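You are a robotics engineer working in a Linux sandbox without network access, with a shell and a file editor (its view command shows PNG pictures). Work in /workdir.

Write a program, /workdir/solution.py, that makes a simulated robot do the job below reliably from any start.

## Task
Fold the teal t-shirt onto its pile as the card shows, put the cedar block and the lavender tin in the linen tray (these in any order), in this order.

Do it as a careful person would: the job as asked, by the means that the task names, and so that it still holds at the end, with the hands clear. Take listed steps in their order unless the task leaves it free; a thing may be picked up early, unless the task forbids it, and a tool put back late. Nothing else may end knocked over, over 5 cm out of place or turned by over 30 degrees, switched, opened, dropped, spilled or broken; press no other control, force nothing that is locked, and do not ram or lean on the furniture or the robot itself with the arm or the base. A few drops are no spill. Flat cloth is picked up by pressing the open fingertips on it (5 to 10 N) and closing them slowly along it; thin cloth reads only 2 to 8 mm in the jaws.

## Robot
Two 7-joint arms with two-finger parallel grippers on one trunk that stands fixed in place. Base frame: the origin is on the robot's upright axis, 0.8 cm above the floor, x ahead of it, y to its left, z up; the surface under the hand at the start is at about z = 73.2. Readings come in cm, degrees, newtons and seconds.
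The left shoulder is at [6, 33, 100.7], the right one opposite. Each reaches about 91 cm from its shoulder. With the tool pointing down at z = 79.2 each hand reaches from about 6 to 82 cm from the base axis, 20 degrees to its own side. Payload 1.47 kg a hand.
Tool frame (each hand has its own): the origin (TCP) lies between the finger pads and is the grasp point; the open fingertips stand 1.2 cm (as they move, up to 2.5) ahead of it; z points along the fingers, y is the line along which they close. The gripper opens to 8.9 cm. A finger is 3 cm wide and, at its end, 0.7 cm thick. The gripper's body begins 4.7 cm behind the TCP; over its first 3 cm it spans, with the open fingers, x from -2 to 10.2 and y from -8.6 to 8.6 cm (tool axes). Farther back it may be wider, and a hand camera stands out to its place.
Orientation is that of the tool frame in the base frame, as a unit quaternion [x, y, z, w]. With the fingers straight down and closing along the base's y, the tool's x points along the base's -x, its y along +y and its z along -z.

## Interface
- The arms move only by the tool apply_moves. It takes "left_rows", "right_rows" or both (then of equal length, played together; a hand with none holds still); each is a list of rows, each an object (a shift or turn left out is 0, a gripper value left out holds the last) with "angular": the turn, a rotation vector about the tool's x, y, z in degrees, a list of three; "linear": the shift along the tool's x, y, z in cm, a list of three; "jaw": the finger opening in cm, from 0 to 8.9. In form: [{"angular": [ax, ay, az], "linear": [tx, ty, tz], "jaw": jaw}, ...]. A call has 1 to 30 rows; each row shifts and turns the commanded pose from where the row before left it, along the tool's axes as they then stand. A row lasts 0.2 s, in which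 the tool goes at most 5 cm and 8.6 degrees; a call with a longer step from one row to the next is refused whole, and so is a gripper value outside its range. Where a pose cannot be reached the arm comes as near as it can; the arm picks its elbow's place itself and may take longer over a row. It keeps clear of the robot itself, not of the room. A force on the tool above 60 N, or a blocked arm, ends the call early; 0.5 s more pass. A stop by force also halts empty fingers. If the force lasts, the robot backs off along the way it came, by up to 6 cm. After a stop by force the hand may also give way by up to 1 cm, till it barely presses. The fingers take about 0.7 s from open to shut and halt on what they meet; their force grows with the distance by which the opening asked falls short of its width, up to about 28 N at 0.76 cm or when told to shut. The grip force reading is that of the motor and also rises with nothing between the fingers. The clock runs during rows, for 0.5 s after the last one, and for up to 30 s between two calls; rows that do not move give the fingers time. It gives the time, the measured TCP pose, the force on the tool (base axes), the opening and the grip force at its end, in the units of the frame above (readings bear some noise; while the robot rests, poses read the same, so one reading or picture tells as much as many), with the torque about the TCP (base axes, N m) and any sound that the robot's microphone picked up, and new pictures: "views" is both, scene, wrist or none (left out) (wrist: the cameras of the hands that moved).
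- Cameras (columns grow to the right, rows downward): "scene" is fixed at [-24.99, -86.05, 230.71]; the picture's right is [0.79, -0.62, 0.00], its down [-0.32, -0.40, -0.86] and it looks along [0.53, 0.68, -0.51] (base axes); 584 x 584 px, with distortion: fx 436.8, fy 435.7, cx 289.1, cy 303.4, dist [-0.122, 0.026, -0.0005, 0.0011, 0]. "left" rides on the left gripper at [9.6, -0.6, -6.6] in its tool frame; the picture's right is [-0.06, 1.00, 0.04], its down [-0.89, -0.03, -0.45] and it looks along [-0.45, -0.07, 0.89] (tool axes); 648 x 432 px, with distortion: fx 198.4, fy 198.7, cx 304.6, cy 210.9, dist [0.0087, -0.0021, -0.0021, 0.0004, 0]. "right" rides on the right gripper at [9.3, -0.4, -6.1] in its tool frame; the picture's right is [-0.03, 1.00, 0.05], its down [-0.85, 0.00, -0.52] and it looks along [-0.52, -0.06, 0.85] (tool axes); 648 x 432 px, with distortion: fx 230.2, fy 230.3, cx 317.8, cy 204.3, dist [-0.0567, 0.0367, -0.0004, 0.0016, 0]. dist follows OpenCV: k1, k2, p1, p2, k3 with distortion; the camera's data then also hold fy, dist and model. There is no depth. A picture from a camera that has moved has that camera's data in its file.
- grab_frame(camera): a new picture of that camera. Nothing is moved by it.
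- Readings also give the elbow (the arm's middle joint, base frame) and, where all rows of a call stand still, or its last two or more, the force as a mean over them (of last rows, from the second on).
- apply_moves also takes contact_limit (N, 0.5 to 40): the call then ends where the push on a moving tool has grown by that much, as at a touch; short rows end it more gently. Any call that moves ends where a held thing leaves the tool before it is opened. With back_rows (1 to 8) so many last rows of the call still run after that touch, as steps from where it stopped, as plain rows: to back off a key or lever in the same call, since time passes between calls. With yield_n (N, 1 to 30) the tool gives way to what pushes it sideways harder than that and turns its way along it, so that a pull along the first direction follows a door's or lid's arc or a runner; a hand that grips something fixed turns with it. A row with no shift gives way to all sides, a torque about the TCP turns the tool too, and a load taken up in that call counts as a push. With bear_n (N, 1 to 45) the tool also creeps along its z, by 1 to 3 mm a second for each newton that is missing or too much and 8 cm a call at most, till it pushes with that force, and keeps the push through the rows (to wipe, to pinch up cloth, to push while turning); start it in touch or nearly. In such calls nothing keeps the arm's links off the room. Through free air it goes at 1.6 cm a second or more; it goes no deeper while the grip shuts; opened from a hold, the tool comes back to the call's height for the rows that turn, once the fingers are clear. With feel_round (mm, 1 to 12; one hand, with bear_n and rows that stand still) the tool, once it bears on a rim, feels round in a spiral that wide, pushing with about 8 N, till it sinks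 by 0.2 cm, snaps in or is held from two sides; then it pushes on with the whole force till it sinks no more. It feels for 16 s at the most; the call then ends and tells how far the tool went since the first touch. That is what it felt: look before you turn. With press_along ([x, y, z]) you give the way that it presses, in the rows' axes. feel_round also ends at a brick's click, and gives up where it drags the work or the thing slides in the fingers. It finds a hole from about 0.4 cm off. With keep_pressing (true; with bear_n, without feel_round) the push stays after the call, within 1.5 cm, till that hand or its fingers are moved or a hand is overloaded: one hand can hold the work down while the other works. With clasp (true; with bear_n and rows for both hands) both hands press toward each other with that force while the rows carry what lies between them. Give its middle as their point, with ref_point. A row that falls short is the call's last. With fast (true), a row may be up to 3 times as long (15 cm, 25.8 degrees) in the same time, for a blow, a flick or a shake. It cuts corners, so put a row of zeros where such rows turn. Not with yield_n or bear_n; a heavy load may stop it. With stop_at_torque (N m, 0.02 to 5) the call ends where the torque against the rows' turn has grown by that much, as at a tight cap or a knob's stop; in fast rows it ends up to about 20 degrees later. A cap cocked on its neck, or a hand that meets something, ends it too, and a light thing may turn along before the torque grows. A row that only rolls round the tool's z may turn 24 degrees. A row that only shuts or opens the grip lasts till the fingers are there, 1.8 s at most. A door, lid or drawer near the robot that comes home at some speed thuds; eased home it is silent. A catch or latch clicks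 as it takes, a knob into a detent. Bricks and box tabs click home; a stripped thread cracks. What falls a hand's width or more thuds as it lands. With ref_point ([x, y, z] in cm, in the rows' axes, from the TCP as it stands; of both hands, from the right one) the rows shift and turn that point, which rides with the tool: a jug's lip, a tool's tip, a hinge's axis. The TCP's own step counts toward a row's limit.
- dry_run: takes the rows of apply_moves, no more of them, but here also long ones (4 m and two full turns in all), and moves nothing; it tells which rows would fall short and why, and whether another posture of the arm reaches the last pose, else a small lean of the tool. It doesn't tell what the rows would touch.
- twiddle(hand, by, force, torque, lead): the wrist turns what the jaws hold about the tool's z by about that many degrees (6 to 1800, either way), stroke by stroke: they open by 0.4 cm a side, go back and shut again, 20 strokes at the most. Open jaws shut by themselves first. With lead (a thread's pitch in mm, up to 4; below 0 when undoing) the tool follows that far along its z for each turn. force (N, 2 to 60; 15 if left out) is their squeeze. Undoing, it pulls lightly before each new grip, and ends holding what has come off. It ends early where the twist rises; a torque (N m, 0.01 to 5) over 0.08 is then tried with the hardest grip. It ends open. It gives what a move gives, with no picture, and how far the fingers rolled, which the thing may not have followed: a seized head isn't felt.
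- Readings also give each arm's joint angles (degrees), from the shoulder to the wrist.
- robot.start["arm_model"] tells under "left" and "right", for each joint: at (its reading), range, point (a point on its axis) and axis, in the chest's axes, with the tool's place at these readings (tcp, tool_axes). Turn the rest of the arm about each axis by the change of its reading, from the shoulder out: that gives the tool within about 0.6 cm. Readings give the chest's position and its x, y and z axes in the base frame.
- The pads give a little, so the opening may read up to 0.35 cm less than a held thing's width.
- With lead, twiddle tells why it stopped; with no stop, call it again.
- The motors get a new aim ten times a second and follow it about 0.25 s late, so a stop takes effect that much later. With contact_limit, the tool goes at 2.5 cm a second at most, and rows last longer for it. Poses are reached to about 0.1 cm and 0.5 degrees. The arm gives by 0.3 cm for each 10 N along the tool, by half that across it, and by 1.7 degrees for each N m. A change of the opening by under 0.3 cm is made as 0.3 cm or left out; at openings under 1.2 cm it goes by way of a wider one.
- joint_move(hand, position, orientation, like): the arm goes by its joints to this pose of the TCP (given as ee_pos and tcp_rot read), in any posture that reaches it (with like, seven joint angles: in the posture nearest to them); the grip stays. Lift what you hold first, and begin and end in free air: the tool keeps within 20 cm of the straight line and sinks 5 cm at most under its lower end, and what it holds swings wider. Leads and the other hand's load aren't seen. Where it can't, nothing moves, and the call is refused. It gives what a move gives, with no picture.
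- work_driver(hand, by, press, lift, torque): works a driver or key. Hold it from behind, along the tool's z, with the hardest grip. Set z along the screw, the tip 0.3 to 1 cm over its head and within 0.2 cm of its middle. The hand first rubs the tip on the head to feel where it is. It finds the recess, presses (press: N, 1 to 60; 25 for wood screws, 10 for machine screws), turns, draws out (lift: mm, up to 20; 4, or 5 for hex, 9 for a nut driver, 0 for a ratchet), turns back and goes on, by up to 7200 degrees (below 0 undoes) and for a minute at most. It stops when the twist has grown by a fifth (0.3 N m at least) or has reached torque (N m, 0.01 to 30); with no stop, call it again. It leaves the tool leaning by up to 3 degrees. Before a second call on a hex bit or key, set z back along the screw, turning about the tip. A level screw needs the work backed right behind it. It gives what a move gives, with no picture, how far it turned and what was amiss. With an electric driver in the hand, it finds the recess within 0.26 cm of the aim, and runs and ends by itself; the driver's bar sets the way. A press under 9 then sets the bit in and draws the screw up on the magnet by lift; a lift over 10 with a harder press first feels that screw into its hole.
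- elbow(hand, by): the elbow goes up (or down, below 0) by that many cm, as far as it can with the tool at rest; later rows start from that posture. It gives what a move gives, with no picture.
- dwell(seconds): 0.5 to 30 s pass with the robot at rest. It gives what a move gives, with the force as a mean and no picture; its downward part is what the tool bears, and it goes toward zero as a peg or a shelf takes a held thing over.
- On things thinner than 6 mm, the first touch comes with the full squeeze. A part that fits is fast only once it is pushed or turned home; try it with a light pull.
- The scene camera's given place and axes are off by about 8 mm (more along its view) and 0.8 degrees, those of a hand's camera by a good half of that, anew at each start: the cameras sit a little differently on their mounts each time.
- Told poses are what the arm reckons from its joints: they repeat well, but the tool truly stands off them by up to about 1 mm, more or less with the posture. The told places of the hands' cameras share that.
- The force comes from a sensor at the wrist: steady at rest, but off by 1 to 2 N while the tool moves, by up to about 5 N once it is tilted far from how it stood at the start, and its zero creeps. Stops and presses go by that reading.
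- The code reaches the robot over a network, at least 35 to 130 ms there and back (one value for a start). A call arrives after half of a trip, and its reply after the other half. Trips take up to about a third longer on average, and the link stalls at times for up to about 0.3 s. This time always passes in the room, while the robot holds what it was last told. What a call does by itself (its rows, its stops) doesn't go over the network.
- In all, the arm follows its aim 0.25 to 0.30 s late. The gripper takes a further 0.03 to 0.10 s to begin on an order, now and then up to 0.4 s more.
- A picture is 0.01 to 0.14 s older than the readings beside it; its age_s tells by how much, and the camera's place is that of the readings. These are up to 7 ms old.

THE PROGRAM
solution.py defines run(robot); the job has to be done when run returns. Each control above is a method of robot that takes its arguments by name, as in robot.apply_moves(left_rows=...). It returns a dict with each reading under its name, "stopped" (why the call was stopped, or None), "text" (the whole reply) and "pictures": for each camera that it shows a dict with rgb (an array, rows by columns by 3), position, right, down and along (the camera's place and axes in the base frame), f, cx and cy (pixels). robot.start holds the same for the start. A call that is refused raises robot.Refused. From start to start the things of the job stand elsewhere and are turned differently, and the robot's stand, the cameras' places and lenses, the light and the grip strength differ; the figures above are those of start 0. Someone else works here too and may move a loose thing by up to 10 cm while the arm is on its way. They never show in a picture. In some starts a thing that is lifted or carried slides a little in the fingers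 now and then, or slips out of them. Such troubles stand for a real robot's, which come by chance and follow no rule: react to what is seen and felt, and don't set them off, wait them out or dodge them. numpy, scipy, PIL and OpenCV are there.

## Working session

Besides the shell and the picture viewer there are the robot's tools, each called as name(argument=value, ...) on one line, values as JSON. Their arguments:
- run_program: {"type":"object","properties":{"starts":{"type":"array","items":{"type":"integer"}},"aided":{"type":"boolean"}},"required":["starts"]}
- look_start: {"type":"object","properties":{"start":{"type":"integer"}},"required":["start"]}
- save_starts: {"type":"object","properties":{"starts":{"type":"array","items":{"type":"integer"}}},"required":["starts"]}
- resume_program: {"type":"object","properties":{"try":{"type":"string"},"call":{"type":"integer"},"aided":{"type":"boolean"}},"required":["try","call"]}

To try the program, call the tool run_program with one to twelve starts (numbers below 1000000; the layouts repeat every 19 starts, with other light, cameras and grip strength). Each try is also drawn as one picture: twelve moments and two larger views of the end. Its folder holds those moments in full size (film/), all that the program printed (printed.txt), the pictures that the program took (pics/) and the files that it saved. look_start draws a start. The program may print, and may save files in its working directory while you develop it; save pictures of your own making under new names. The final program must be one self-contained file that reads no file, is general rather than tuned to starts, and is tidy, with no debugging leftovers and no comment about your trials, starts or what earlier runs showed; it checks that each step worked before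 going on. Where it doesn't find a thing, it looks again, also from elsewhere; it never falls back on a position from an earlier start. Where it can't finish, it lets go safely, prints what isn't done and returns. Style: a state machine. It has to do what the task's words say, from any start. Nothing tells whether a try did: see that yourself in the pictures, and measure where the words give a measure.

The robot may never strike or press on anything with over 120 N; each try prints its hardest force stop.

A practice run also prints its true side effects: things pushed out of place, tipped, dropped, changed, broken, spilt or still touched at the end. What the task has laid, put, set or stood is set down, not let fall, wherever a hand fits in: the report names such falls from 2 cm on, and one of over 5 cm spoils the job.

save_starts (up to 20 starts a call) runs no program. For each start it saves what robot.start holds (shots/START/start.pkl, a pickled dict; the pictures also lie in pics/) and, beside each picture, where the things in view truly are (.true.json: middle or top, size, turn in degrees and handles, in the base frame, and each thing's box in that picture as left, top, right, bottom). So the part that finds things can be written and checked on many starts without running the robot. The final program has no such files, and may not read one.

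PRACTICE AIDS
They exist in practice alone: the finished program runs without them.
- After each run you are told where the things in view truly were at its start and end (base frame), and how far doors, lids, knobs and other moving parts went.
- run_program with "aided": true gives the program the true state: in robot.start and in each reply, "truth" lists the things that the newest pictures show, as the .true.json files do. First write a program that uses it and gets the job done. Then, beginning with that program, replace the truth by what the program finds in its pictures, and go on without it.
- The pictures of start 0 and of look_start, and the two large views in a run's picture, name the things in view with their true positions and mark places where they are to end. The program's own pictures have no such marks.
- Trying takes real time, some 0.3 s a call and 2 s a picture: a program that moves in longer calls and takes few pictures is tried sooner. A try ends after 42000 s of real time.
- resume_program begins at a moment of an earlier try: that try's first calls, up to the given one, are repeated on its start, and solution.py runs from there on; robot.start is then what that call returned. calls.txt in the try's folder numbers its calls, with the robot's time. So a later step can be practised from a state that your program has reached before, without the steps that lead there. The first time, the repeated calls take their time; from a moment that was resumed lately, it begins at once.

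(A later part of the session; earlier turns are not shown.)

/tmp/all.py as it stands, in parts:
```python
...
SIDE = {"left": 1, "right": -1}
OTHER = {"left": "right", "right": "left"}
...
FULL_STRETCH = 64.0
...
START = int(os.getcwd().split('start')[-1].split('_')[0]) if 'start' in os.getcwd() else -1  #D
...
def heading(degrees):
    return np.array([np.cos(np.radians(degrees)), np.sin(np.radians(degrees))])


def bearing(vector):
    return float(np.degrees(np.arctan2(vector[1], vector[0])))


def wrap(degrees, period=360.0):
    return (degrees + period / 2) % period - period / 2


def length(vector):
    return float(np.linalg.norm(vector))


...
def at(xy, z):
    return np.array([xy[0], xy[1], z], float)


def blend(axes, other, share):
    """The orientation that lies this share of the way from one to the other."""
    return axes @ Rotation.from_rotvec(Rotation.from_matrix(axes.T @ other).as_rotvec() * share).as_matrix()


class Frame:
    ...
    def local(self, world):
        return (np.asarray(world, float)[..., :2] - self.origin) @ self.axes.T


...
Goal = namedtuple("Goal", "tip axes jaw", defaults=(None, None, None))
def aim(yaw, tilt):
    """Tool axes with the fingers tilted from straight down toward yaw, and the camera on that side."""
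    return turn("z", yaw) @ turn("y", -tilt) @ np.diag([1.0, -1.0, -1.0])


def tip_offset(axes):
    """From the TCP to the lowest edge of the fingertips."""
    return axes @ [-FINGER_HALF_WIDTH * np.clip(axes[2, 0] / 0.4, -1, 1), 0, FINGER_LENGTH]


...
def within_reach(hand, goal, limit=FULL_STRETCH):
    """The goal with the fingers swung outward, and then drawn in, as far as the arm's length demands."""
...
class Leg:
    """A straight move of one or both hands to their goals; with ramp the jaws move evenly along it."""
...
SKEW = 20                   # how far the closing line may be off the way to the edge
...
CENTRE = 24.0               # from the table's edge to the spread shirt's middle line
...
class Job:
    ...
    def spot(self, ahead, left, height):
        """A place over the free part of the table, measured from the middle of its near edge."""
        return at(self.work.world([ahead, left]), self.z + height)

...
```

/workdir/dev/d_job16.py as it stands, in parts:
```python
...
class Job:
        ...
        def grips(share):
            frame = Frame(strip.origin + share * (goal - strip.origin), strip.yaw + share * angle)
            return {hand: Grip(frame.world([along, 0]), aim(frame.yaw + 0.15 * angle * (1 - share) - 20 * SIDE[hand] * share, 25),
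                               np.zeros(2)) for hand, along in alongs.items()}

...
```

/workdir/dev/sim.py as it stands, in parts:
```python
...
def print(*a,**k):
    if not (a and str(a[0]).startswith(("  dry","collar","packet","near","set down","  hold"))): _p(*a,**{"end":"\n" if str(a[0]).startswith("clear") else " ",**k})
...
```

```bash
cd /workdir; cat src/c_shirt.py; cat dev/rp.py dev/rs.py dev/sp.py; python3 dev/rs.py 032 2>&1 | tail -40
```

```text
# ---------------------------------------------------------------- the shirt

# The shirt's outline as (from the hem toward the collar, from its middle line).
HALF_OUTLINE = np.array([(0, 13.3), (20.5, 13.3), (19, 17), (26, 21.2), (27, 20.5), (32.1, 10.8), (34.1, 6),
                         (35.3, 4.6), (34.4, 1.8)])
NECK = np.array([31.0, 0])
COLLAR_PEAK = HALF_OUTLINE[-2]
OUTLINE = np.vstack([HALF_OUTLINE, HALF_OUTLINE[::-1] * [1, -1]])
PATTERN = Patch(Frame((0, 0), 0), (-12, 48), (-34, 34), 4)
PATTERN_MASK = cv2.fillPoly(np.zeros(PATTERN.shape, np.uint8), [PATTERN.pixels(OUTLINE).round().astype(int)], 1) > 0
PATTERN_DEPTH = PATTERN.depth(PATTERN_MASK) - 0.125
PATTERN_RIM = PATTERN.outline(PATTERN_MASK)[::4]
PATTERN_MIDDLE = PATTERN.places[PATTERN_MASK].mean(axis=0)
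SHIRT_AREA = cv2.contourArea(OUTLINE.astype(np.float32))

Oblong = namedtuple("Oblong", "frame size filled")


class Cloth:
    """The teal cloth as seen from above: what some view shows as teal and none as bare table."""

    def __init__(self, views, patch, z):
        tops = [view.top(patch, z) for view in views]
        mask = np.any([is_teal(top) for top in tops], axis=0) & ~np.any([is_wood(top) for top in tops], axis=0)
        blobs = patch.blobs(mask, 25)
        if not blobs:
            raise Hitch("the shirt is not in view")
        self.views, self.patch, self.z = views, patch, z
        self.mask = ndimage.binary_fill_holes(blobs[0])
        self.points = patch.places[self.mask]
        self.middle = self.points.mean(axis=0)
        self.area = len(self.points) / patch.scale ** 2
        self.rim = patch.outline(self.mask)
        self._depth = patch.depth(self.mask)

    def depth(self, places):
        return self.patch.sample(self._depth + 20, places) - 20

    def corner(self, near, out, radius=3.5):
        """Of the cloth near a place, the point that lies farthest in this direction."""
        distance = np.linalg.norm(self.points - near, axis=1)
        close = self.points[distance < max(radius, distance.min() + 2)]
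        return close[close @ out > (close @ out).max() - 0.25].mean(axis=0)

    def way_out(self, place, radius=5):
        """The direction in which the cloth points at this place of its rim."""
        points = self.points[::7]
        return unit(place - points[np.linalg.norm(points - place, axis=1) < radius].mean(axis=0))

    def pointedness(self, places):
        """How good a tip the rim makes at each of these places: sharp, but with enough cloth to pinch."""
        ring = 3 * np.array([heading(angle) for angle in range(0, 360, 10)])
        flesh = np.array([self.depth(place - 2.7 * self.way_out(place)) for place in places])
        return (self.depth(places[:, None] + ring) < 0).mean(axis=1) - 0.5 * (flesh < 0.6)

    def edge(self, inside, out):
        """Where the cloth ends on the way from a place inside it in this direction."""
        line = inside + np.arange(0, 45, 0.05)[:, None] * out
        return line[np.argmax(self.depth(line) < 0)]

    def between_sides(self, frame, ahead):
        """The middle between the cloth's left and right edges, so far ahead in this frame."""
        return np.mean([self.edge(frame.world([ahead, 0]), side * frame.left) for side in (1, -1)], axis=0)

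    def sticking_out(self, frame):
        """How far the cloth sticks out, at most, beyond the main run of one of its four sides in this frame."""
        sides = [Frame(frame.origin, frame.yaw + way) for way in (0, 90, 180, 270)]
        runs = [[self.edge(side.world([0, left]), side.ahead) for left in np.arange(-6, 6.1, 0.5)] for side in sides]
        return max(side.local(self.rim)[:, 0].max() - np.percentile(side.local(run)[:, 0], 60)
                   for side, run in zip(sides, runs))

    def oblong(self, yaw):
        """The rectangle that the cloth fills best, heading within 45 degrees of this yaw."""
        points = self.points[::5]
        frame = min((Frame(self.middle, trial) for trial in yaw + np.arange(-45, 45, 0.5)),
                    key=lambda trial: np.prod(np.mean(trial.local(points) ** 4, axis=0)))
        rim = frame.local(self.rim)
        size = np.ptp(rim, axis=0)
        return Oblong(Frame(frame.world(rim.min(axis=0) + size / 2), frame.yaw), size, self.area / np.prod(size))


def pattern_depth(points):
    return PATTERN.sample(PATTERN_DEPTH + 15, points) - 15


class Lie:
    """How the shirt lies: its frame, the line (bearing, offset) beyond which it is folded over, and its size."""

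    def __init__(self, x, y, yaw, fold, offset, percent=96):
        self.frame = Frame((x, y), yaw)
        self.normal, self.offset, self.scale = heading(fold), offset, percent / 100
        self.open_side = 1 if self.normal[1] < 0 else -1

    def beyond(self, points):
        return (np.asarray(points) - PATTERN_MIDDLE) @ self.normal - self.offset

    def opposite(self, points):
        return points - 2 * self.beyond(points)[..., None] * self.normal

    def place(self, points):
        """Where these points of the pattern lie on the table."""
        return self.frame.world(self.scale * (points - 2 * np.maximum(self.beyond(points), 0)[..., None] * self.normal))

    def depth(self, places):
        points = self.frame.local(places) / self.scale
        return np.minimum(-self.beyond(points), np.maximum(pattern_depth(points), pattern_depth(self.opposite(points))))

    def by_larger_part(self):
        """The same lie, told so that the smaller part is the one that is folded over."""
        if self.offset >= 0:
            return self
        hem, collar = self.frame.world(self.scale * self.opposite(np.array([(0.0, 0), (1, 0)])))
        return Lie(*hem, bearing(collar - hem), 180 - bearing(self.normal), -self.offset, 100 * self.scale)

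    def is_bare(self, point):
        """Whether the fold leaves this point of the pattern clear of the other part."""
        return abs(self.beyond(point)) > 1.5 and pattern_depth(self.opposite(point)) < -1.5

    def neck(self, cloth):
        """The frame in the middle of the collar's edge, from the collar's peak on the open side."""
        ahead, out = self.frame.ahead, self.open_side * self.frame.left
        peak = cloth.corner(self.place(COLLAR_PEAK * [1, self.open_side]), unit(ahead + 0.2 * out), 2.5)
        return Frame(peak - 0.9 * ahead - COLLAR_PEAK[1] * out, self.frame.yaw)

    def gaps(self, cloth):
        """How far the cloth's rim is from this outline, and how far the pattern sticks out of the cloth."""
        return np.concatenate([self.depth(cloth.rim[::5]), np.minimum(cloth.depth(self.place(PATTERN_RIM)), 0)])


def fit_lie(cloth, folded):
    """The flat, or the once folded, lie that fits the cloth best, and the mean gap between their outlines."""
    folds = [(angle, offset) for angle in range(0, 360, 15) for offset in (1, 4, 8, 12)] if folded else [(0, 99)]
    yaws = np.arange(0, 360, 12)
    rims = np.array([Frame(cloth.middle, yaw).local(cloth.rim[::12]) for yaw in yaws])
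    grid = PATTERN.places[::6, ::6]
    guesses = []
    for fold in folds:
        lie = Lie(0, 0, 0, *fold)
        covered = grid[lie.depth(grid) > 0]
        middle = covered.mean(axis=0)
        misfits = np.abs(lie.depth(rims + middle)).mean(axis=1) + abs(len(covered) * 2.25 - cloth.area) / 200
        guesses += [(misfits[i], (*(cloth.middle - Frame((0, 0), yaws[i]).world(middle)), yaws[i], *fold, 96))
                    for i in np.argsort(misfits)[:2]]

    def gaps(values):
        return Lie(*values).gaps(cloth)

    def slopes(values):
        return np.column_stack([(gaps(values + step) - gaps(values - step)) / 0.4 for step in 0.2 * np.eye(6)])

    bounds = [-np.inf] * 5 + [90], [np.inf] * 5 + [106]
    fits = [least_squares(gaps, values, slopes, bounds, loss="cauchy", f_scale=0.8, x_scale=[1, 1, 3, 3, 1, 1],
                          max_nfev=15) for _, values in sorted(guesses)[:8]]
    best = min(fits, key=lambda fit: fit.cost)
    return Lie(*best.x).by_larger_part(), float(np.abs(best.fun).mean())


def front_neckline(cloth, neck, angles, leeway):
    """How dark the deep neckline of the shirt's front shows at these angles round the neck, and how far off centre."""
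    spokes = np.array([heading(180 - angle) for angle in angles])
    centres = np.stack(np.meshgrid(*(np.arange(-way, way, 0.12) for way in leeway)), -1).reshape(-1, 1, 2)
    patch = Patch.around(neck.origin, 12, 10)
    darkness = np.zeros(len(centres))
    for view in cloth.views:
        shade = cv2.GaussianBlur(np.log(view.top(patch, cloth.z).mean(axis=2) + 10), (0, 0), 1.0)
        rings = np.array([patch.sample(shade, neck.world(centres + radius * spokes))
                          for radius in np.arange(4.4, 6.1, 0.27)])
        seam = (np.minimum(rings[:-4], rings[4:]) - rings[2:-2]).max(axis=0)
        darkness = np.maximum(darkness, np.percentile(seam, 25, axis=1))
    return darkness.max(), centres[np.argmax(darkness), 0, 1]


"""replay of a final-build try from its pictures"""
from kv import *
def pics(d):
    out=[]
    for f in sorted(glob.glob(d+'/pics/*.json'),key=lambda f:(int(os.path.basename(f).split('_')[0]),f)):
        n,h=os.path.basename(f)[:-5].split('_')[:2]
        if h not in HANDS or int(n)==0 or 'true' in f: continue
        p=json.load(open(f)); p['rgb']=cv2.imread(f[:-4]+'png')[...,::-1].copy(); out.append((int(n),h,p))
    return out
def replay(r,s):
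    d=f'/workdir/runs/{int(r):03d}_start{s}'
    if os.path.exists(d+'/rp.pkl'): return pickle.load(open(d+'/rp.pkl','rb'))
    P=pics(d); shots=[(h,p) for n,h,p in P[:8]]; er=mount_errors(shots); ca={h:colour_cast(p) for h,p in shots[-2:]}
    V=lambda h,p:View(p,er[h],ca[h])
    def nominal(h,p):
        p0=json.load(open(d+f'/pics/000_{h}.json')); R0=np.array([p0['right'],p0['down'],p0['along']]).T; R=np.array([p['right'],p['down'],p['along']]).T
        h7,p7=[x for x in shots[-2:] if x[0]==h][0]; R7=np.array([p7['right'],p7['down'],p7['along']]).T
        off=R7.T@(np.array([54,22*SIDE[h],ROUGH_TABLE_Z+48])-p7['position'])
        return np.array(p['position'])+R@off, R@R7.T@aim(0,34)
    z=np.mean([nominal(h,p)[0][2]-32 for n,h,p in P[8:10]]); ev=[]; i=8; work=None
    while i<len(P):
        n,h,p=P[i]; c,a=nominal(h,p); H=c[2]-z; tilt=np.degrees(np.arccos(-a[2,2]))
        if abs(H-43)<1.5 and i+1<len(P) and P[i+1][0]==n+1:
            c2=nominal(*P[i+1][1:])[0]
            if work is None: yaw=bearing(c-c2)-90; work=Frame((c+c2)[:2]/2-11*heading(yaw),yaw)
            ev.append(('cloth',n,[V(h,p),V(*P[i+1][1:])])); i+=1
        elif abs(H-32)<.9 and tilt<33: ev.append(('down',n,[V(h,p)]))
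        elif abs(H-34)<.9 and tilt<33: ev.append(('final',n,[V(h,p)]))
        elif abs(H-34)<2: ev.append(('trail',n,[V(h,p)]))
        else: ev.append(('other',n,[V(h,p)]))
        i+=1
    pickle.dump((z,work,ev),open(d+'/rp.pkl','wb')); return z,work,ev
def starts(r): return sorted(int(d.split('start')[1]) for d in glob.glob(f'/workdir/runs/{int(r):03d}_start*') if '_' not in d.split('start')[1])
class Rb: start={}
def line(a):
    r,s=a; z,work,ev=replay(r,s); o=[]; ims=[]; tab=Patch(work,(-5,48),(-70,70),5); pl=None
    for i,(kind,n,views) in enumerate(ev):
        if kind=='trail': o.append('u')
        if kind=='cloth':
            try: c=Cloth(views,tab,z+.3)
            except Hitch: o.append('none'); continue
            if c.area>.45*SHIRT_AREA+40:
                lie,m=fit_lie(c,True); j=Job(Rb); j.cloth,j.lie=c,lie; t=f'm{m:.2f}'; cr=-lie.beyond(np.array([(0,0),NECK]))
                if m<.35 and abs(wrap(lie.frame.yaw-work.yaw-90*lie.open_side))<22 and cr.min()>2 and cr.max()<14:
                    dk,_=front_neckline(c,lie.neck(c),lie.open_side*np.linspace(32,70,18),(1,1)); t+=' '+'UD'[int(dk<.03)]+'lr'[lie.open_side<0]+f'{j.first_crease()[1]}'
                o.append(t)
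            else:
                ob=Cloth(views,tab,z+1.1).oblong(work.yaw); o.append(f'<{n}:{ob.size}{ob.filled:.2f}>')
        if kind=='final':
            if ev[i-1][0]=='down':
                v=ev[i-1][2][0]; pl=find_pile(v,Patch.around(v.position[:2]-[3,0],22,8),z+4.4,work.yaw); tr=find_tray(v,z,pl); pile=Frame(pl.frame.origin,pl.frame.yaw+np.clip(wrap(tr.frame.yaw-pl.frame.yaw,180)/2,-2,2))
            pa=Patch.around(pile.origin,30,8); cloth=Cloth(views,pa,z+5.9); frame,size,filled=cloth.oblong(pile.yaw); rim=pile.local(cloth.rim)
            neck=Frame(cloth.edge(frame.origin,frame.ahead)-.5*frame.ahead,frame.yaw); dk,oc=front_neckline(cloth,neck,np.linspace(-70,70,36),(1.5,3.5))
            o.append(f"\n     STACK{n} {size} {rim.min(0)}{rim.max(0)} f{filled:.2f} yaw{wrap(frame.yaw-pile.yaw):.0f} out{cloth.sticking_out(frame):.1f} dk{dk:.2f} oc{oc:.1f} aside{pile.local([frame.origin,neck.world([0,oc])])[:,1]}"+('' if i+1<len(ev) and ev[i+1][0]=='final' else '\n'))
            if not(i+1<len(ev) and ev[i+1][0]=='final'):
                pa=Patch(pile,(-12,12),(-12,12),9); im=u8(views[0].top(pa,z+5.9)); poly(im,pa,rect(pile,(17.8,16.3)),(255,255,0)); ims.append(label(im,f"{s}/{n}"+' pat'*(ev[i-1][0]=='final')+' OK'*(i+1<len(ev) and ev[i+1][0]=='down')))
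    return re.sub(r'\[ +','[',re.sub(r'(\d|\.)  +',r'\1 ',f'{s}: '+' '.join(o))).rstrip(),ims
if __name__=='__main__':
    from multiprocessing import Pool
    r=sys.argv[1]; res=Pool(4).map(line,[(r,s) for s in sys.argv[2:] or starts(r)])
    for t,_ in res: print(t)
    save('a',grid([i for _,ims in res for i in ims],8))
"""rs.py RUNS: per start, the geometry of the spread and how the spreads came out"""
from rp import *
import warnings; warnings.simplefilter('ignore')
def one(a):
    r,s=a; z,work,ev=replay(r,s); tab=Patch(work,(-5,48),(-70,70),5); rows=[]; prev=False
    for kind,n,views in ev:
        if kind!='cloth': prev=False; continue
        c=Cloth(views,tab,z+.3); ok=False
        if c.area>.55*SHIRT_AREA:
            lie,m=fit_lie(c,True); cr=-lie.beyond(np.array([(0,0),NECK]))
            ok=m<.5 and abs(wrap(lie.frame.yaw-work.yaw-90*lie.open_side))<22 and cr.min()>1 and cr.max()<14
            if ok and prev:
                f=lie.frame; L=f.local(lie.neck(c).origin)[0]-f.local(c.edge(f.world([5,4*lie.open_side]),-f.ahead))[0]
                rows.append((lie.open_side,n,m,L,work.local(c.rim)[:,0].min(),c.area,wrap(f.yaw-work.yaw-90*lie.open_side)*lie.open_side))
            ok=ok or m<.9 and ev[[e[1] for e in ev].index(n)-1][0]=='cloth'
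        prev=ok
    out=[]
    for side in 1,-1:
        R=np.array([x[1:] for x in rows if x[0]==side])
        if len(R):
            j=Job(Rb); j.z,j.work=z,work; cuff,hem,centre=j.over_edge(HANDS[side<0])
            out.append((cuff[4][0],f"{r}/{s:3} L{s%19:2} {'lr'[side<0]} far {cuff[4][0]:.1f} {cuff[4][1]:.1f} c{centre:.1f} n{len(R):2} m{R[:,1].mean():.2f} len {R[:,2].mean():.1f} near {R[:,3].mean():.1f} min {R[:,3].min():.1f} area {R[:,4].mean():.0f} yaw {R[:,5].mean():.0f} {R[:,2]}"))
    return out
if __name__=='__main__':
    from multiprocessing import Pool
    for _,t in sorted(x for o in Pool(2).map(one,[(r,s) for r in sys.argv[1:] for s in starts(r)]) for x in o): print(t[:170])
"""sp.py RUN: a line a spread"""
from kv import *
import re
def tr(k): return [t for t in k[3] if 'teal' in t['name']][0]
def tips(l): return [np.array(m.split(),float)[:2] for m in re.findall(r'\| [lr] \[([^\]]*)\]',l)]
rows=[]
for d in sorted(glob.glob(f'/workdir/runs/{int(sys.argv[1]):03d}_*')):
  L=open(d+'/printed.txt').read().split('\n'); ks=[(i,int(l.split()[1])) for i,l in enumerate(L) if re.match(r'  keep \d+ cloth',l)]
  for (i0,a),(i1,b) in zip(ks,ks[1:]):
    seg=L[i0:i1]; s=[l for l in seg if l.startswith('spread')]
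    if not s or any('HITCH' in l for l in seg): continue
    w=s[0].split(); sg=SIDE[w[1]]; A_,B_=[pickle.load(open(f'{d}/k{x:03d}_cloth.pkl','rb')) for x in (a,b)]; views,work,z,_=B_
    tc,th=tips([l for l in seg if l.startswith('  squeeze')][0])[::sg]; oc=np.array(tr(A_)['own_corners'])[:,:2]
    pa=Patch(work,(-5,48),(-70,70),5); c0=Cloth(A_[0],pa,z+.3)
    u=unit(tc-th); v=np.array([-u[1],u[0]]); v*=np.sign(v@(th-c0.middle)); al=u*np.cos(.31)-v*np.sin(.31); out=v*np.cos(.31)+u*np.sin(.31)
    hc=min(oc[:2],key=lambda p:length(p-th)); cc=min(oc[2:],key=lambda p:length(p-tc))
    cl=Cloth(views,pa,z+.3); lie,m=fit_lie(cl,True)
    if m>.5: continue
    t=tr(B_); o=work.local(np.array(t['own_corners'])); nk=work.local(t['neck']); hem=o[:2][np.argsort(o[:2,0])]; cuff=o[2:][np.argsort(o[2:,0])]; c=float(w[3])
    side=-np.sign(lie.normal[1]); bump=cl.corner(lie.place(np.array([35.3,4.6*side])),unit(lie.frame.ahead+float(os.environ.get('K',.2))*side*lie.frame.left),2.5)
    e=lambda l,d=1:work.local(cl.edge(work.world([c,l*sg]),d*work.ahead))[0]-c
    kind='re' if abs(int(w[5]))<40 else 'flip' if int(w[5])*sg<0 else 'non'
    rows.append((kind,f"{d[-2:]}/{b}{w[1][0]} m{m:.2f}",[(th-hc)@al,(hc-th)@out,(cc-tc)@al,(cc-tc)@out,length(tc-th),nk[0]-c,work.local(bump)[0]+4.4-nk[0],e(9),e(-13),hem[0,0]-c,hem[1,0]-c,cuff[1,0]-c,hem[0,1]*sg,hem[1,1]*sg,nk[1]*sg]))
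print(' '*20,*[f'{x:>5}' for x in 'hAl hIn cAl cIn len neck err crC crH hemN hemF cuffF lN lF lNk'.split()])
for k in 'flip','non','re':
    for r in rows:
        if r[0]==k: print(f'{k:4} {r[1]:15}',*[f'{x:5.1f}' for x in r[2]])
    if any(r[0]==k for r in rows): print(f'{"mean":20}',*[f'{x:5.1f}' for x in np.mean([r[2] for r in rows if r[0]==k],0)])
032/386 L 6 r far 34.6 17.0 c22.7 n 7 m0.35 len 30.7 near 7.1 min 4.6 area 624 yaw -5 [30.  30.  30.7 31.  30.1 31.  32.2]
032/385 L 5 r far 36.3 16.1 c24.0 n20 m0.28 len 31.0 near 5.4 min 1.4 area 669 yaw -0 [32.3 32.  30.4 31.7 30.9 32.  32.  31.2 30.6 30.7 30.4 29.4 30.4 29.6 31.5 31.8 30.
032/381 L 1 l far 37.2 14.4 c24.0 n 3 m0.21 len 32.3 near 5.7 min 5.0 area 680 yaw 3 [32.7 32.4 31.8]
032/383 L 3 r far 37.2 14.4 c24.0 n 5 m0.26 len 31.4 near 4.7 min 3.8 area 679 yaw 0 [29.9 31.9 31.9 32.  31.2]
032/390 L10 l far 38.0 12.7 c24.0 n 4 m0.12 len 33.1 near 5.2 min 4.2 area 715 yaw 2 [33.5 32.7 33.  33.3]
032/391 L11 l far 38.0 12.7 c24.0 n 3 m0.10 len 33.9 near 6.7 min 6.4 area 719 yaw -3 [33.8 34.  33.9]
032/387 L 7 l far 38.0 12.7 c24.0 n12 m0.19 len 32.1 near 6.0 min 4.0 area 674 yaw 2 [31.4 32.4 32.6 30.9 31.9 31.4 32.1 31.9 32.3 33.1 32.4 33.2]
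032/389 L 9 l far 38.0 12.7 c24.0 n 4 m0.15 len 31.9 near 6.6 min 4.8 area 665 yaw -2 [31.3 31.3 32.3 32.6]
032/390 L10 r far 38.0 12.7 c24.0 n 4 m0.24 len 31.8 near 5.6 min 4.2 area 674 yaw 3 [31.9 32.5 30.9 31.7]
032/380 L 0 r far 38.0 12.7 c24.0 n 9 m0.26 len 31.0 near 6.7 min 4.0 area 655 yaw -2 [29.9 31.9 29.9 30.  30.7 31.3 31.1 32.2 32.1]
032/382 L 2 r far 38.0 12.7 c24.0 n 3 m0.18 len 32.7 near 6.6 min 5.8 area 686 yaw -2 [32.6 32.8 32.7]
032/384 L 4 r far 38.0 12.7 c24.0 n 2 m0.20 len 32.5 near 5.5 min 5.2 area 680 yaw -1 [32. 33.]
```

```bash
cd /workdir/dev; cat rv.py; nproc; python3 rp.py 032 385 386 380 | cut -c1-1500
```

```text
"""rv.py cols scale run_start/from:to ...: contrast close-ups of cloth looks of a final-build try"""
from rp import *
ims=[]; R=float(os.environ.get('R',23))
for a in sys.argv[3:]:
    d,sel=a.split('/'); z,work,ev=replay(*d.split('_')); lo_,hi_=map(int,sel.split(':'))
    for kind,n,views in ev:
        if kind!=os.environ.get('KIND','cloth') or not lo_<=n<=hi_: continue
        cl=Cloth(views,Patch(work,(-5,48),(-70,70),5),z+.3); c=work.local(cl.middle)
        pa=Patch(work,(c[0]-R+2,c[0]+R-4),(c[1]-R,c[1]+R),float(sys.argv[2])); im=views[int(os.environ.get('V',0))].top(pa,z+.5)
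        m=is_teal(im); g=im.mean(2); lo,hi=np.percentile(g[m],[1,97]); im=np.where(m[...,None],((g-lo)/(hi-lo)*200+30)[...,None]*[.6,1,1],im*.6)
        ims.append(label(im,f'{d}/{n}'))
save('a',grid(ims,int(sys.argv[1])))
2
385: <30:[18.5 16.9]0.75> u u m0.14 m0.29 Dr[-1.9 -1.3] m0.22 Ur[0.3 0.7] m0.22 Dr[0.3 0.4] <116:[14.7 32.6]0.90> <125:[33.4 14.7]0.90> <137:[17.8 15.2]0.88> 
     STACK151 [18.2 15.1] [-8.5 -7.9][9.7 7.3] f0.90 yaw3 out0.4 dk0.01 oc3.3 aside[-0.4 3.4]
 <161:[13.8 25.2]0.74> u u u u m0.24 m0.82 m0.81 u u m0.21 m0.23 u m0.19 m0.39 u m0.23 m0.29 u m0.26 m0.26 u m0.24 m0.22 Dr[1.2 0.3] m0.33 Ur[-1.8 -1.7] m0.24 Dr[-0.6 0.3] <429:[14.3 32. ]0.89> <437:[33.8 14.3]0.88> <448:[17.4 15.3]0.87> 
     STACK461 [17.3 14.5] [-8.3 -7.8][9.5 7.6] f0.90 yaw9 out0.4 dk0.12 oc0.7 aside[-0.1 1.7]
 <470:[13.6 21.5]0.70> u u m0.18 u m0.12 m0.25 Dr[-1.4 -1. ] m0.35 m0.18 Dr[0.6 0.5] <557:[14.8 32.7]0.91> <564:[34. 14.5]0.90> <575:[18. 15.3]0.88> 
     STACK588 [17.6 14.3] [-8.7 -7.5][8.9 6.9] f0.90 yaw2 out0.5 dk0.11 oc1.5 aside[-0.4 1.4] 
     STACK609 [17.6 14.4] [-9.2 -7.6][8.4 6.8] f0.91 yaw0 out0.5 dk0.13 oc1.7 aside[-0.4 1.2]
 <618:[13.8 24.6]0.71> u u <644:[15.6 39.2]0.63> u u m0.13 m0.24 u m0.23 m0.23 Ur[-0.5 0.7] m0.21 Dr[1.3 0.1] m0.26 Ur[-0.5 -2.1] m0.31 Dr[-2.1 -0.8] u m0.23 m0.23 Dr[-3.3 0.2] m0.36 m0.19 Dr[2.5 0.7] m0.42 u m0.19 m0.23 Ur[-2. -0.9] m0.30 Dr[-1. 0.2] <856:[15.1 31.4]0.86> <864:[32.9 15.5]0.85> u u m0.21 m0.23 m0.32 Dr[4.4 -1.4] m0.32 Ur[0.8 -0.3] m0.19 Dr[1.4 -1.1] m0.33 Ur[-0.8 -2.5] u m0.15 m0.30 Dr[1.4 0.5] m0.29 Dr[-1.8 0.2] m0.25 Ur[0.3 -1.2] m0.27 Dr[0.2 -0.3] <1017:[13.8 32.3]0.88> <1025:[34.3 14. ]0.86> <1036:[17.8 14.2]0.87> 
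     STACK1048 [17.7 15.1] [-7.8 -6.8][9.8 8.8] f0.82 yaw11 out0.6 dk0.03 oc2.3 aside[0.5 4.2]
 <1057:[13.2 23.9]0.78> u u
386: <30:[16.4 17.8]0.75> u u m0.27 m0.35 Dr[-1.3 -1.7] m0.42 m0.39 u u m0.14 m0.20 m0.59 m0.32 Dr[-2.6 -1.5] m0.38 u m0.10 m0.62 m0.31 Dr[-0.7 -0.7] <248:[14.6 33.1]0.79> u u m0.16 m0.21 m0.40 m0.45 u m0.12 m0.84 m0.29 Ur[-0.2 -1.9] m0.36 u u m0.10 m0.14 m0.70 m0.23 Dr[-0.8 0.3] <434:[13.4 33.8]0.89> <441:[33.8 14.1]0.88> <453:[17.6 14.2]0.90> 
     STACK465 [17.7 14.8] [-8.9 -6.4][9.6 8.5] f0.88 yaw5 out0.7 dk0.13 oc-0.1 aside[0.8 1.4] 
     STACK487 [17.5 14.6] [-9.1 -6.4][9. 8.7] f0.89 yaw6 out0.8 dk0.13 oc-0.1 aside[1. 1.6]
380: <29:[16.9 17.3]0.76> u u m0.29 m0.28 m0.26 Dr[0.7 -1. ] m0.39 m0.48 m0.87 u u m0.12 m0.31 Ur[-1.6 1. ] m0.31 Dr[-2.1 0.2] m0.50 m0.31 Dr[-2.1 -0.2] u m0.19 m0.22 m0.23 Ur[-1.7 -0.2] m0.25 Dr[-1.3 -0.6] <272:[14.4 31.8]0.88> <280:[33.4 14.5]0.85> u u m0.27 m0.10 Dr[0.7 0.5] <327:[15. 33.2]0.92> <334:[34. 14.8]0.90> <346:[17.4 15.4]0.88> 
     STACK359 [17.8 15.1] [-7.6 -8.2][10.4 7.1] f0.87 yaw4 out0.9 dk0.00 oc-0.0 aside[-0.2 0.3]
 <369:[13.9 25.6]0.71> u u m0.23 m0.26 m0.28 Dr[-0.5 -2.8] m0.17 Ur[1.1 1.6] m0.19 Dr[-0.8 0.5] <450:[14.4 33.2]0.87> <457:[33.4 14.3]0.87> <469:[17. 14.3]0.91> 
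     STACK481 [17.2 14.5] [-8.8 -7.6][8.6 6.9] f0.89 yaw-2 out0.6 dk0.13 oc-0.6 aside[-0.3 -1.1] 
     STACK503 [17.6 14.4] [-9.7 -7.6][7.9 6.9] f0.90 yaw-2 out0.5 dk0.13 oc-0.5 aside[-0.3 -1. ]
```

```bash
cd /workdir/dev; python3 rv.py 4 9 032_385/60:116 032_385/380:429 032_385/515:557 032_386/60:120
```

```text
(no output)
```

View /workdir/view/a.png

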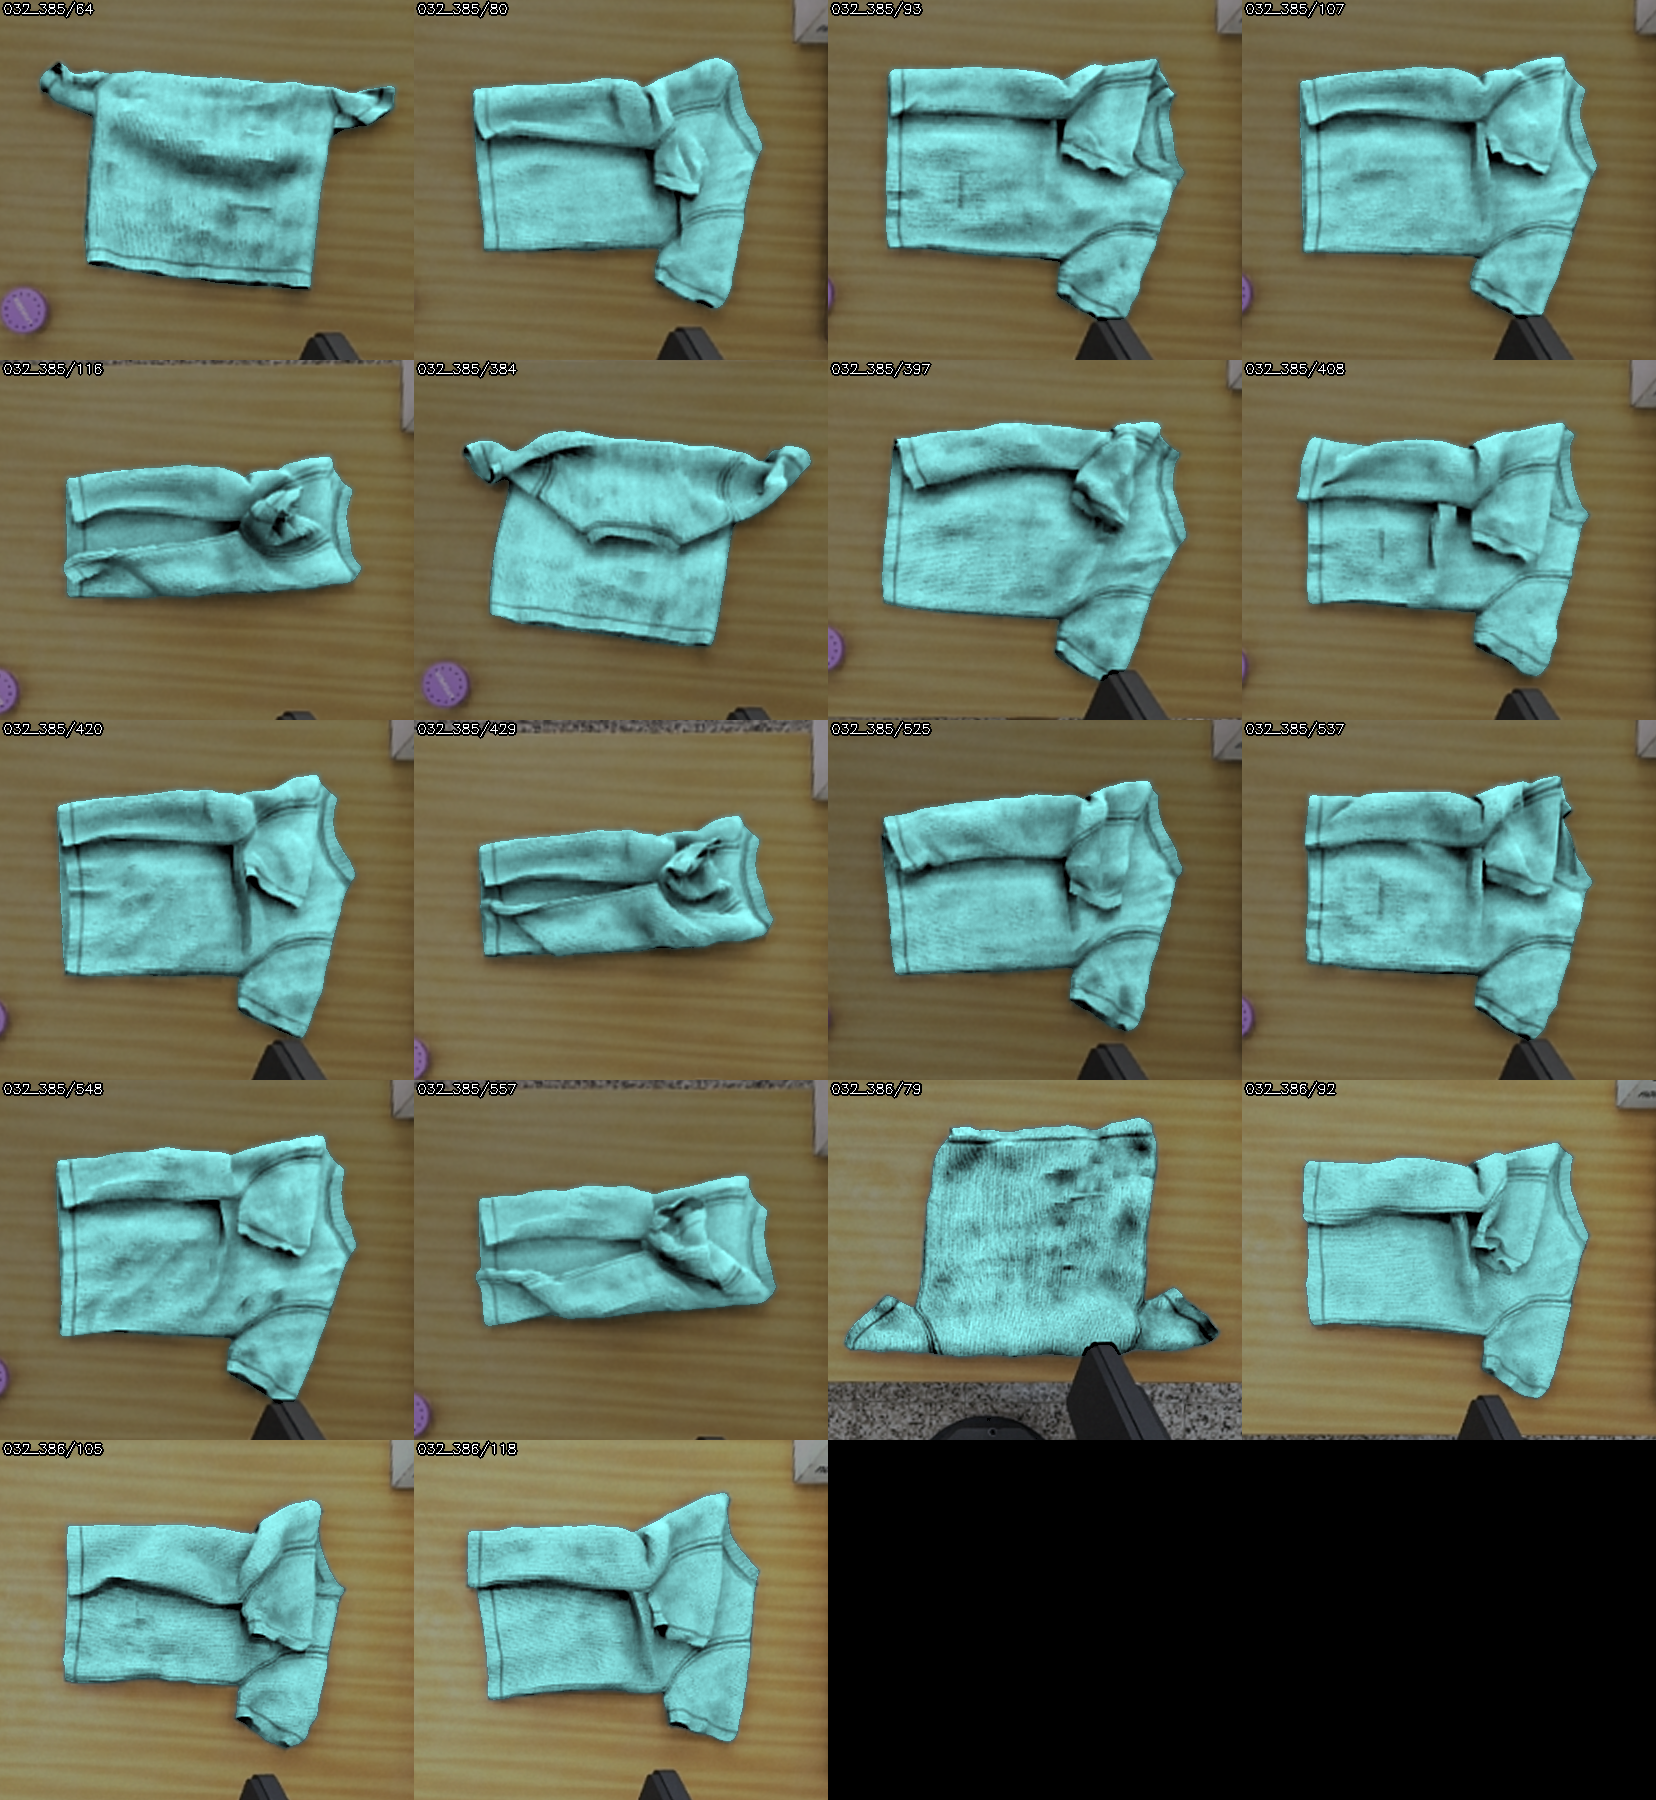

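```bash
cd /workdir; cp -r src dev/src32; cp src/z_dev.py dev/z_dev_plain.py
cat >> src/z_dev.py <<'EOF'

LIMIT = 800
_Job2 = Job
class Job(_Job2):
    rng = np.random.default_rng(abs(START))
    def is_well_spread(self):
        _Job2.is_well_spread(self); self.trims = dict.fromkeys((1, -1), np.zeros(2))
        return False
    def spread(self):
        U = lambda a, b: round(float(self.rng.uniform(a, b)), 1)
        self.P = dict(s0=U(-2, 2), s1=U(-1.5, 2.2), s2=U(-1.5, 2.5), dh=U(-3, 3), dl=U(-3, 3), dm=U(-1.5, 3), rs=U(0, 1), lat=U(-4, 4), ch=U(-3, 1))
        print('PAR', self.P); self.spreads = 0
        return _Job2.spread(self)
    def over_edge(self, cuff_hand):
        P = self.P; collar = SIDE[cuff_hand]
        far = Goal(self.spot(CENTRE + 14, 9.5 * collar, 13), aim(self.work.yaw - 70 * collar, 20))
        reach = self.work.local(within_reach(cuff_hand, far, FULL_STRETCH - 1.5).tip)[0]
        rise = min(2 * (CENTRE + 14 - reach), 4.3) * P['rs']
        centre, height = reach - 14 + rise / 2, 12.7 + rise + P['ch']
        cuff_end, hem_end = centre - 2.5 - P['ch'] / 2, centre + 4
        s0, s1, s2 = P['s0'], P['s1'], P['s2']; wide = [s0, s0, s0, (s0 + s1) / 2, s1, (s1 + s2) / 2, s2, s2]
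        lat = [-P['lat']] * 3 + [-P['lat'] * .6] + [0] * 4
        cuff = [(-8, 40.5), (-8, 39.5), (-6, 17), (12, 9), (reach, height), (cuff_end + 9, 9), (cuff_end + 2.3, 6), (cuff_end, 1)]
        hem = [(-8, 35 - P['dh']), (-8, 34 - P['dh']), (-6, 10 - P['dh']), (7 - P['dl'], 5), (centre + 10.3 + P['dm'], 4.5), (hem_end + 3.5 + P['dm'], 4), (hem_end + 1.2 + P['dm'], 2.7), (hem_end + P['dm'], 1)]
        print('GEO', round(reach, 1), round(rise, 1))
        return [(*c, w, l) for c, w, l in zip(cuff, wide, lat)], [(*c, w, l) for c, w, l in zip(hem, wide, lat)], centre
    def laying(self, grips, cuff_hand, paths):
        collar = SIDE[cuff_hand]
        across = grips["left"].place - grips["right"].place
        yaw = wrap(bearing(across) - 90 - self.work.yaw)
        span = 24.0; print('LEN', round(length(across), 1))
        middle = self.work.local((grips["left"].place + grips["right"].place + self.cloth.middle) / 3)
        tracks = {}
        for hand, path in zip((cuff_hand, OTHER[cuff_hand]), paths):
            grip, top = grips[hand], path[0][1]
            start = wrap(bearing(grip.axes[:, 1]) + 90 - self.work.yaw)
            final = np.sign(start - yaw) * (90 - SKEW)
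            def goal(ahead, left, height, share=1.0):
                axes = aim(self.work.yaw + start + (final - start) * share, 20 * (final * SIDE[hand] < 0))
                axes = blend(grip.axes, axes, share)
                tip = self.spot(ahead, left, height) + tip_offset(axes) - axes @ grip.axes.T @ tip_offset(grip.axes)
                return within_reach(hand, Goal(tip, axes, 0.0), FULL_STRETCH - 1.5)
            def turning(centre, height, share):
                return goal(*centre + SIDE[hand] * np.clip(length(across) - 0.8, 21.5, 24.5) / 2 * heading(90 + yaw * (1 - share)), height, share)
            tracks[hand] = [Goal(at(grip.place, self.z + 4), None, 0.0),
                            turning(middle, top - 18, 0.2), turning(np.array([8, -4 * collar]), top - 2, 0.7),
                            *[goal(ahead, SIDE[hand] * (span + w) / 2 + (l - 3) * collar, height) for ahead, height, w, l in path]]
        legs = [Leg(dict(zip(tracks, goals)), rows=2, step=4 if index < 6 else 3)
                for index, goals in enumerate(zip(*tracks.values()))]
        return legs[:5], legs[5:8] + [Leg({})] + legs[8:]
EOF
sh dev/build.sh
```

```text
(no output)
```

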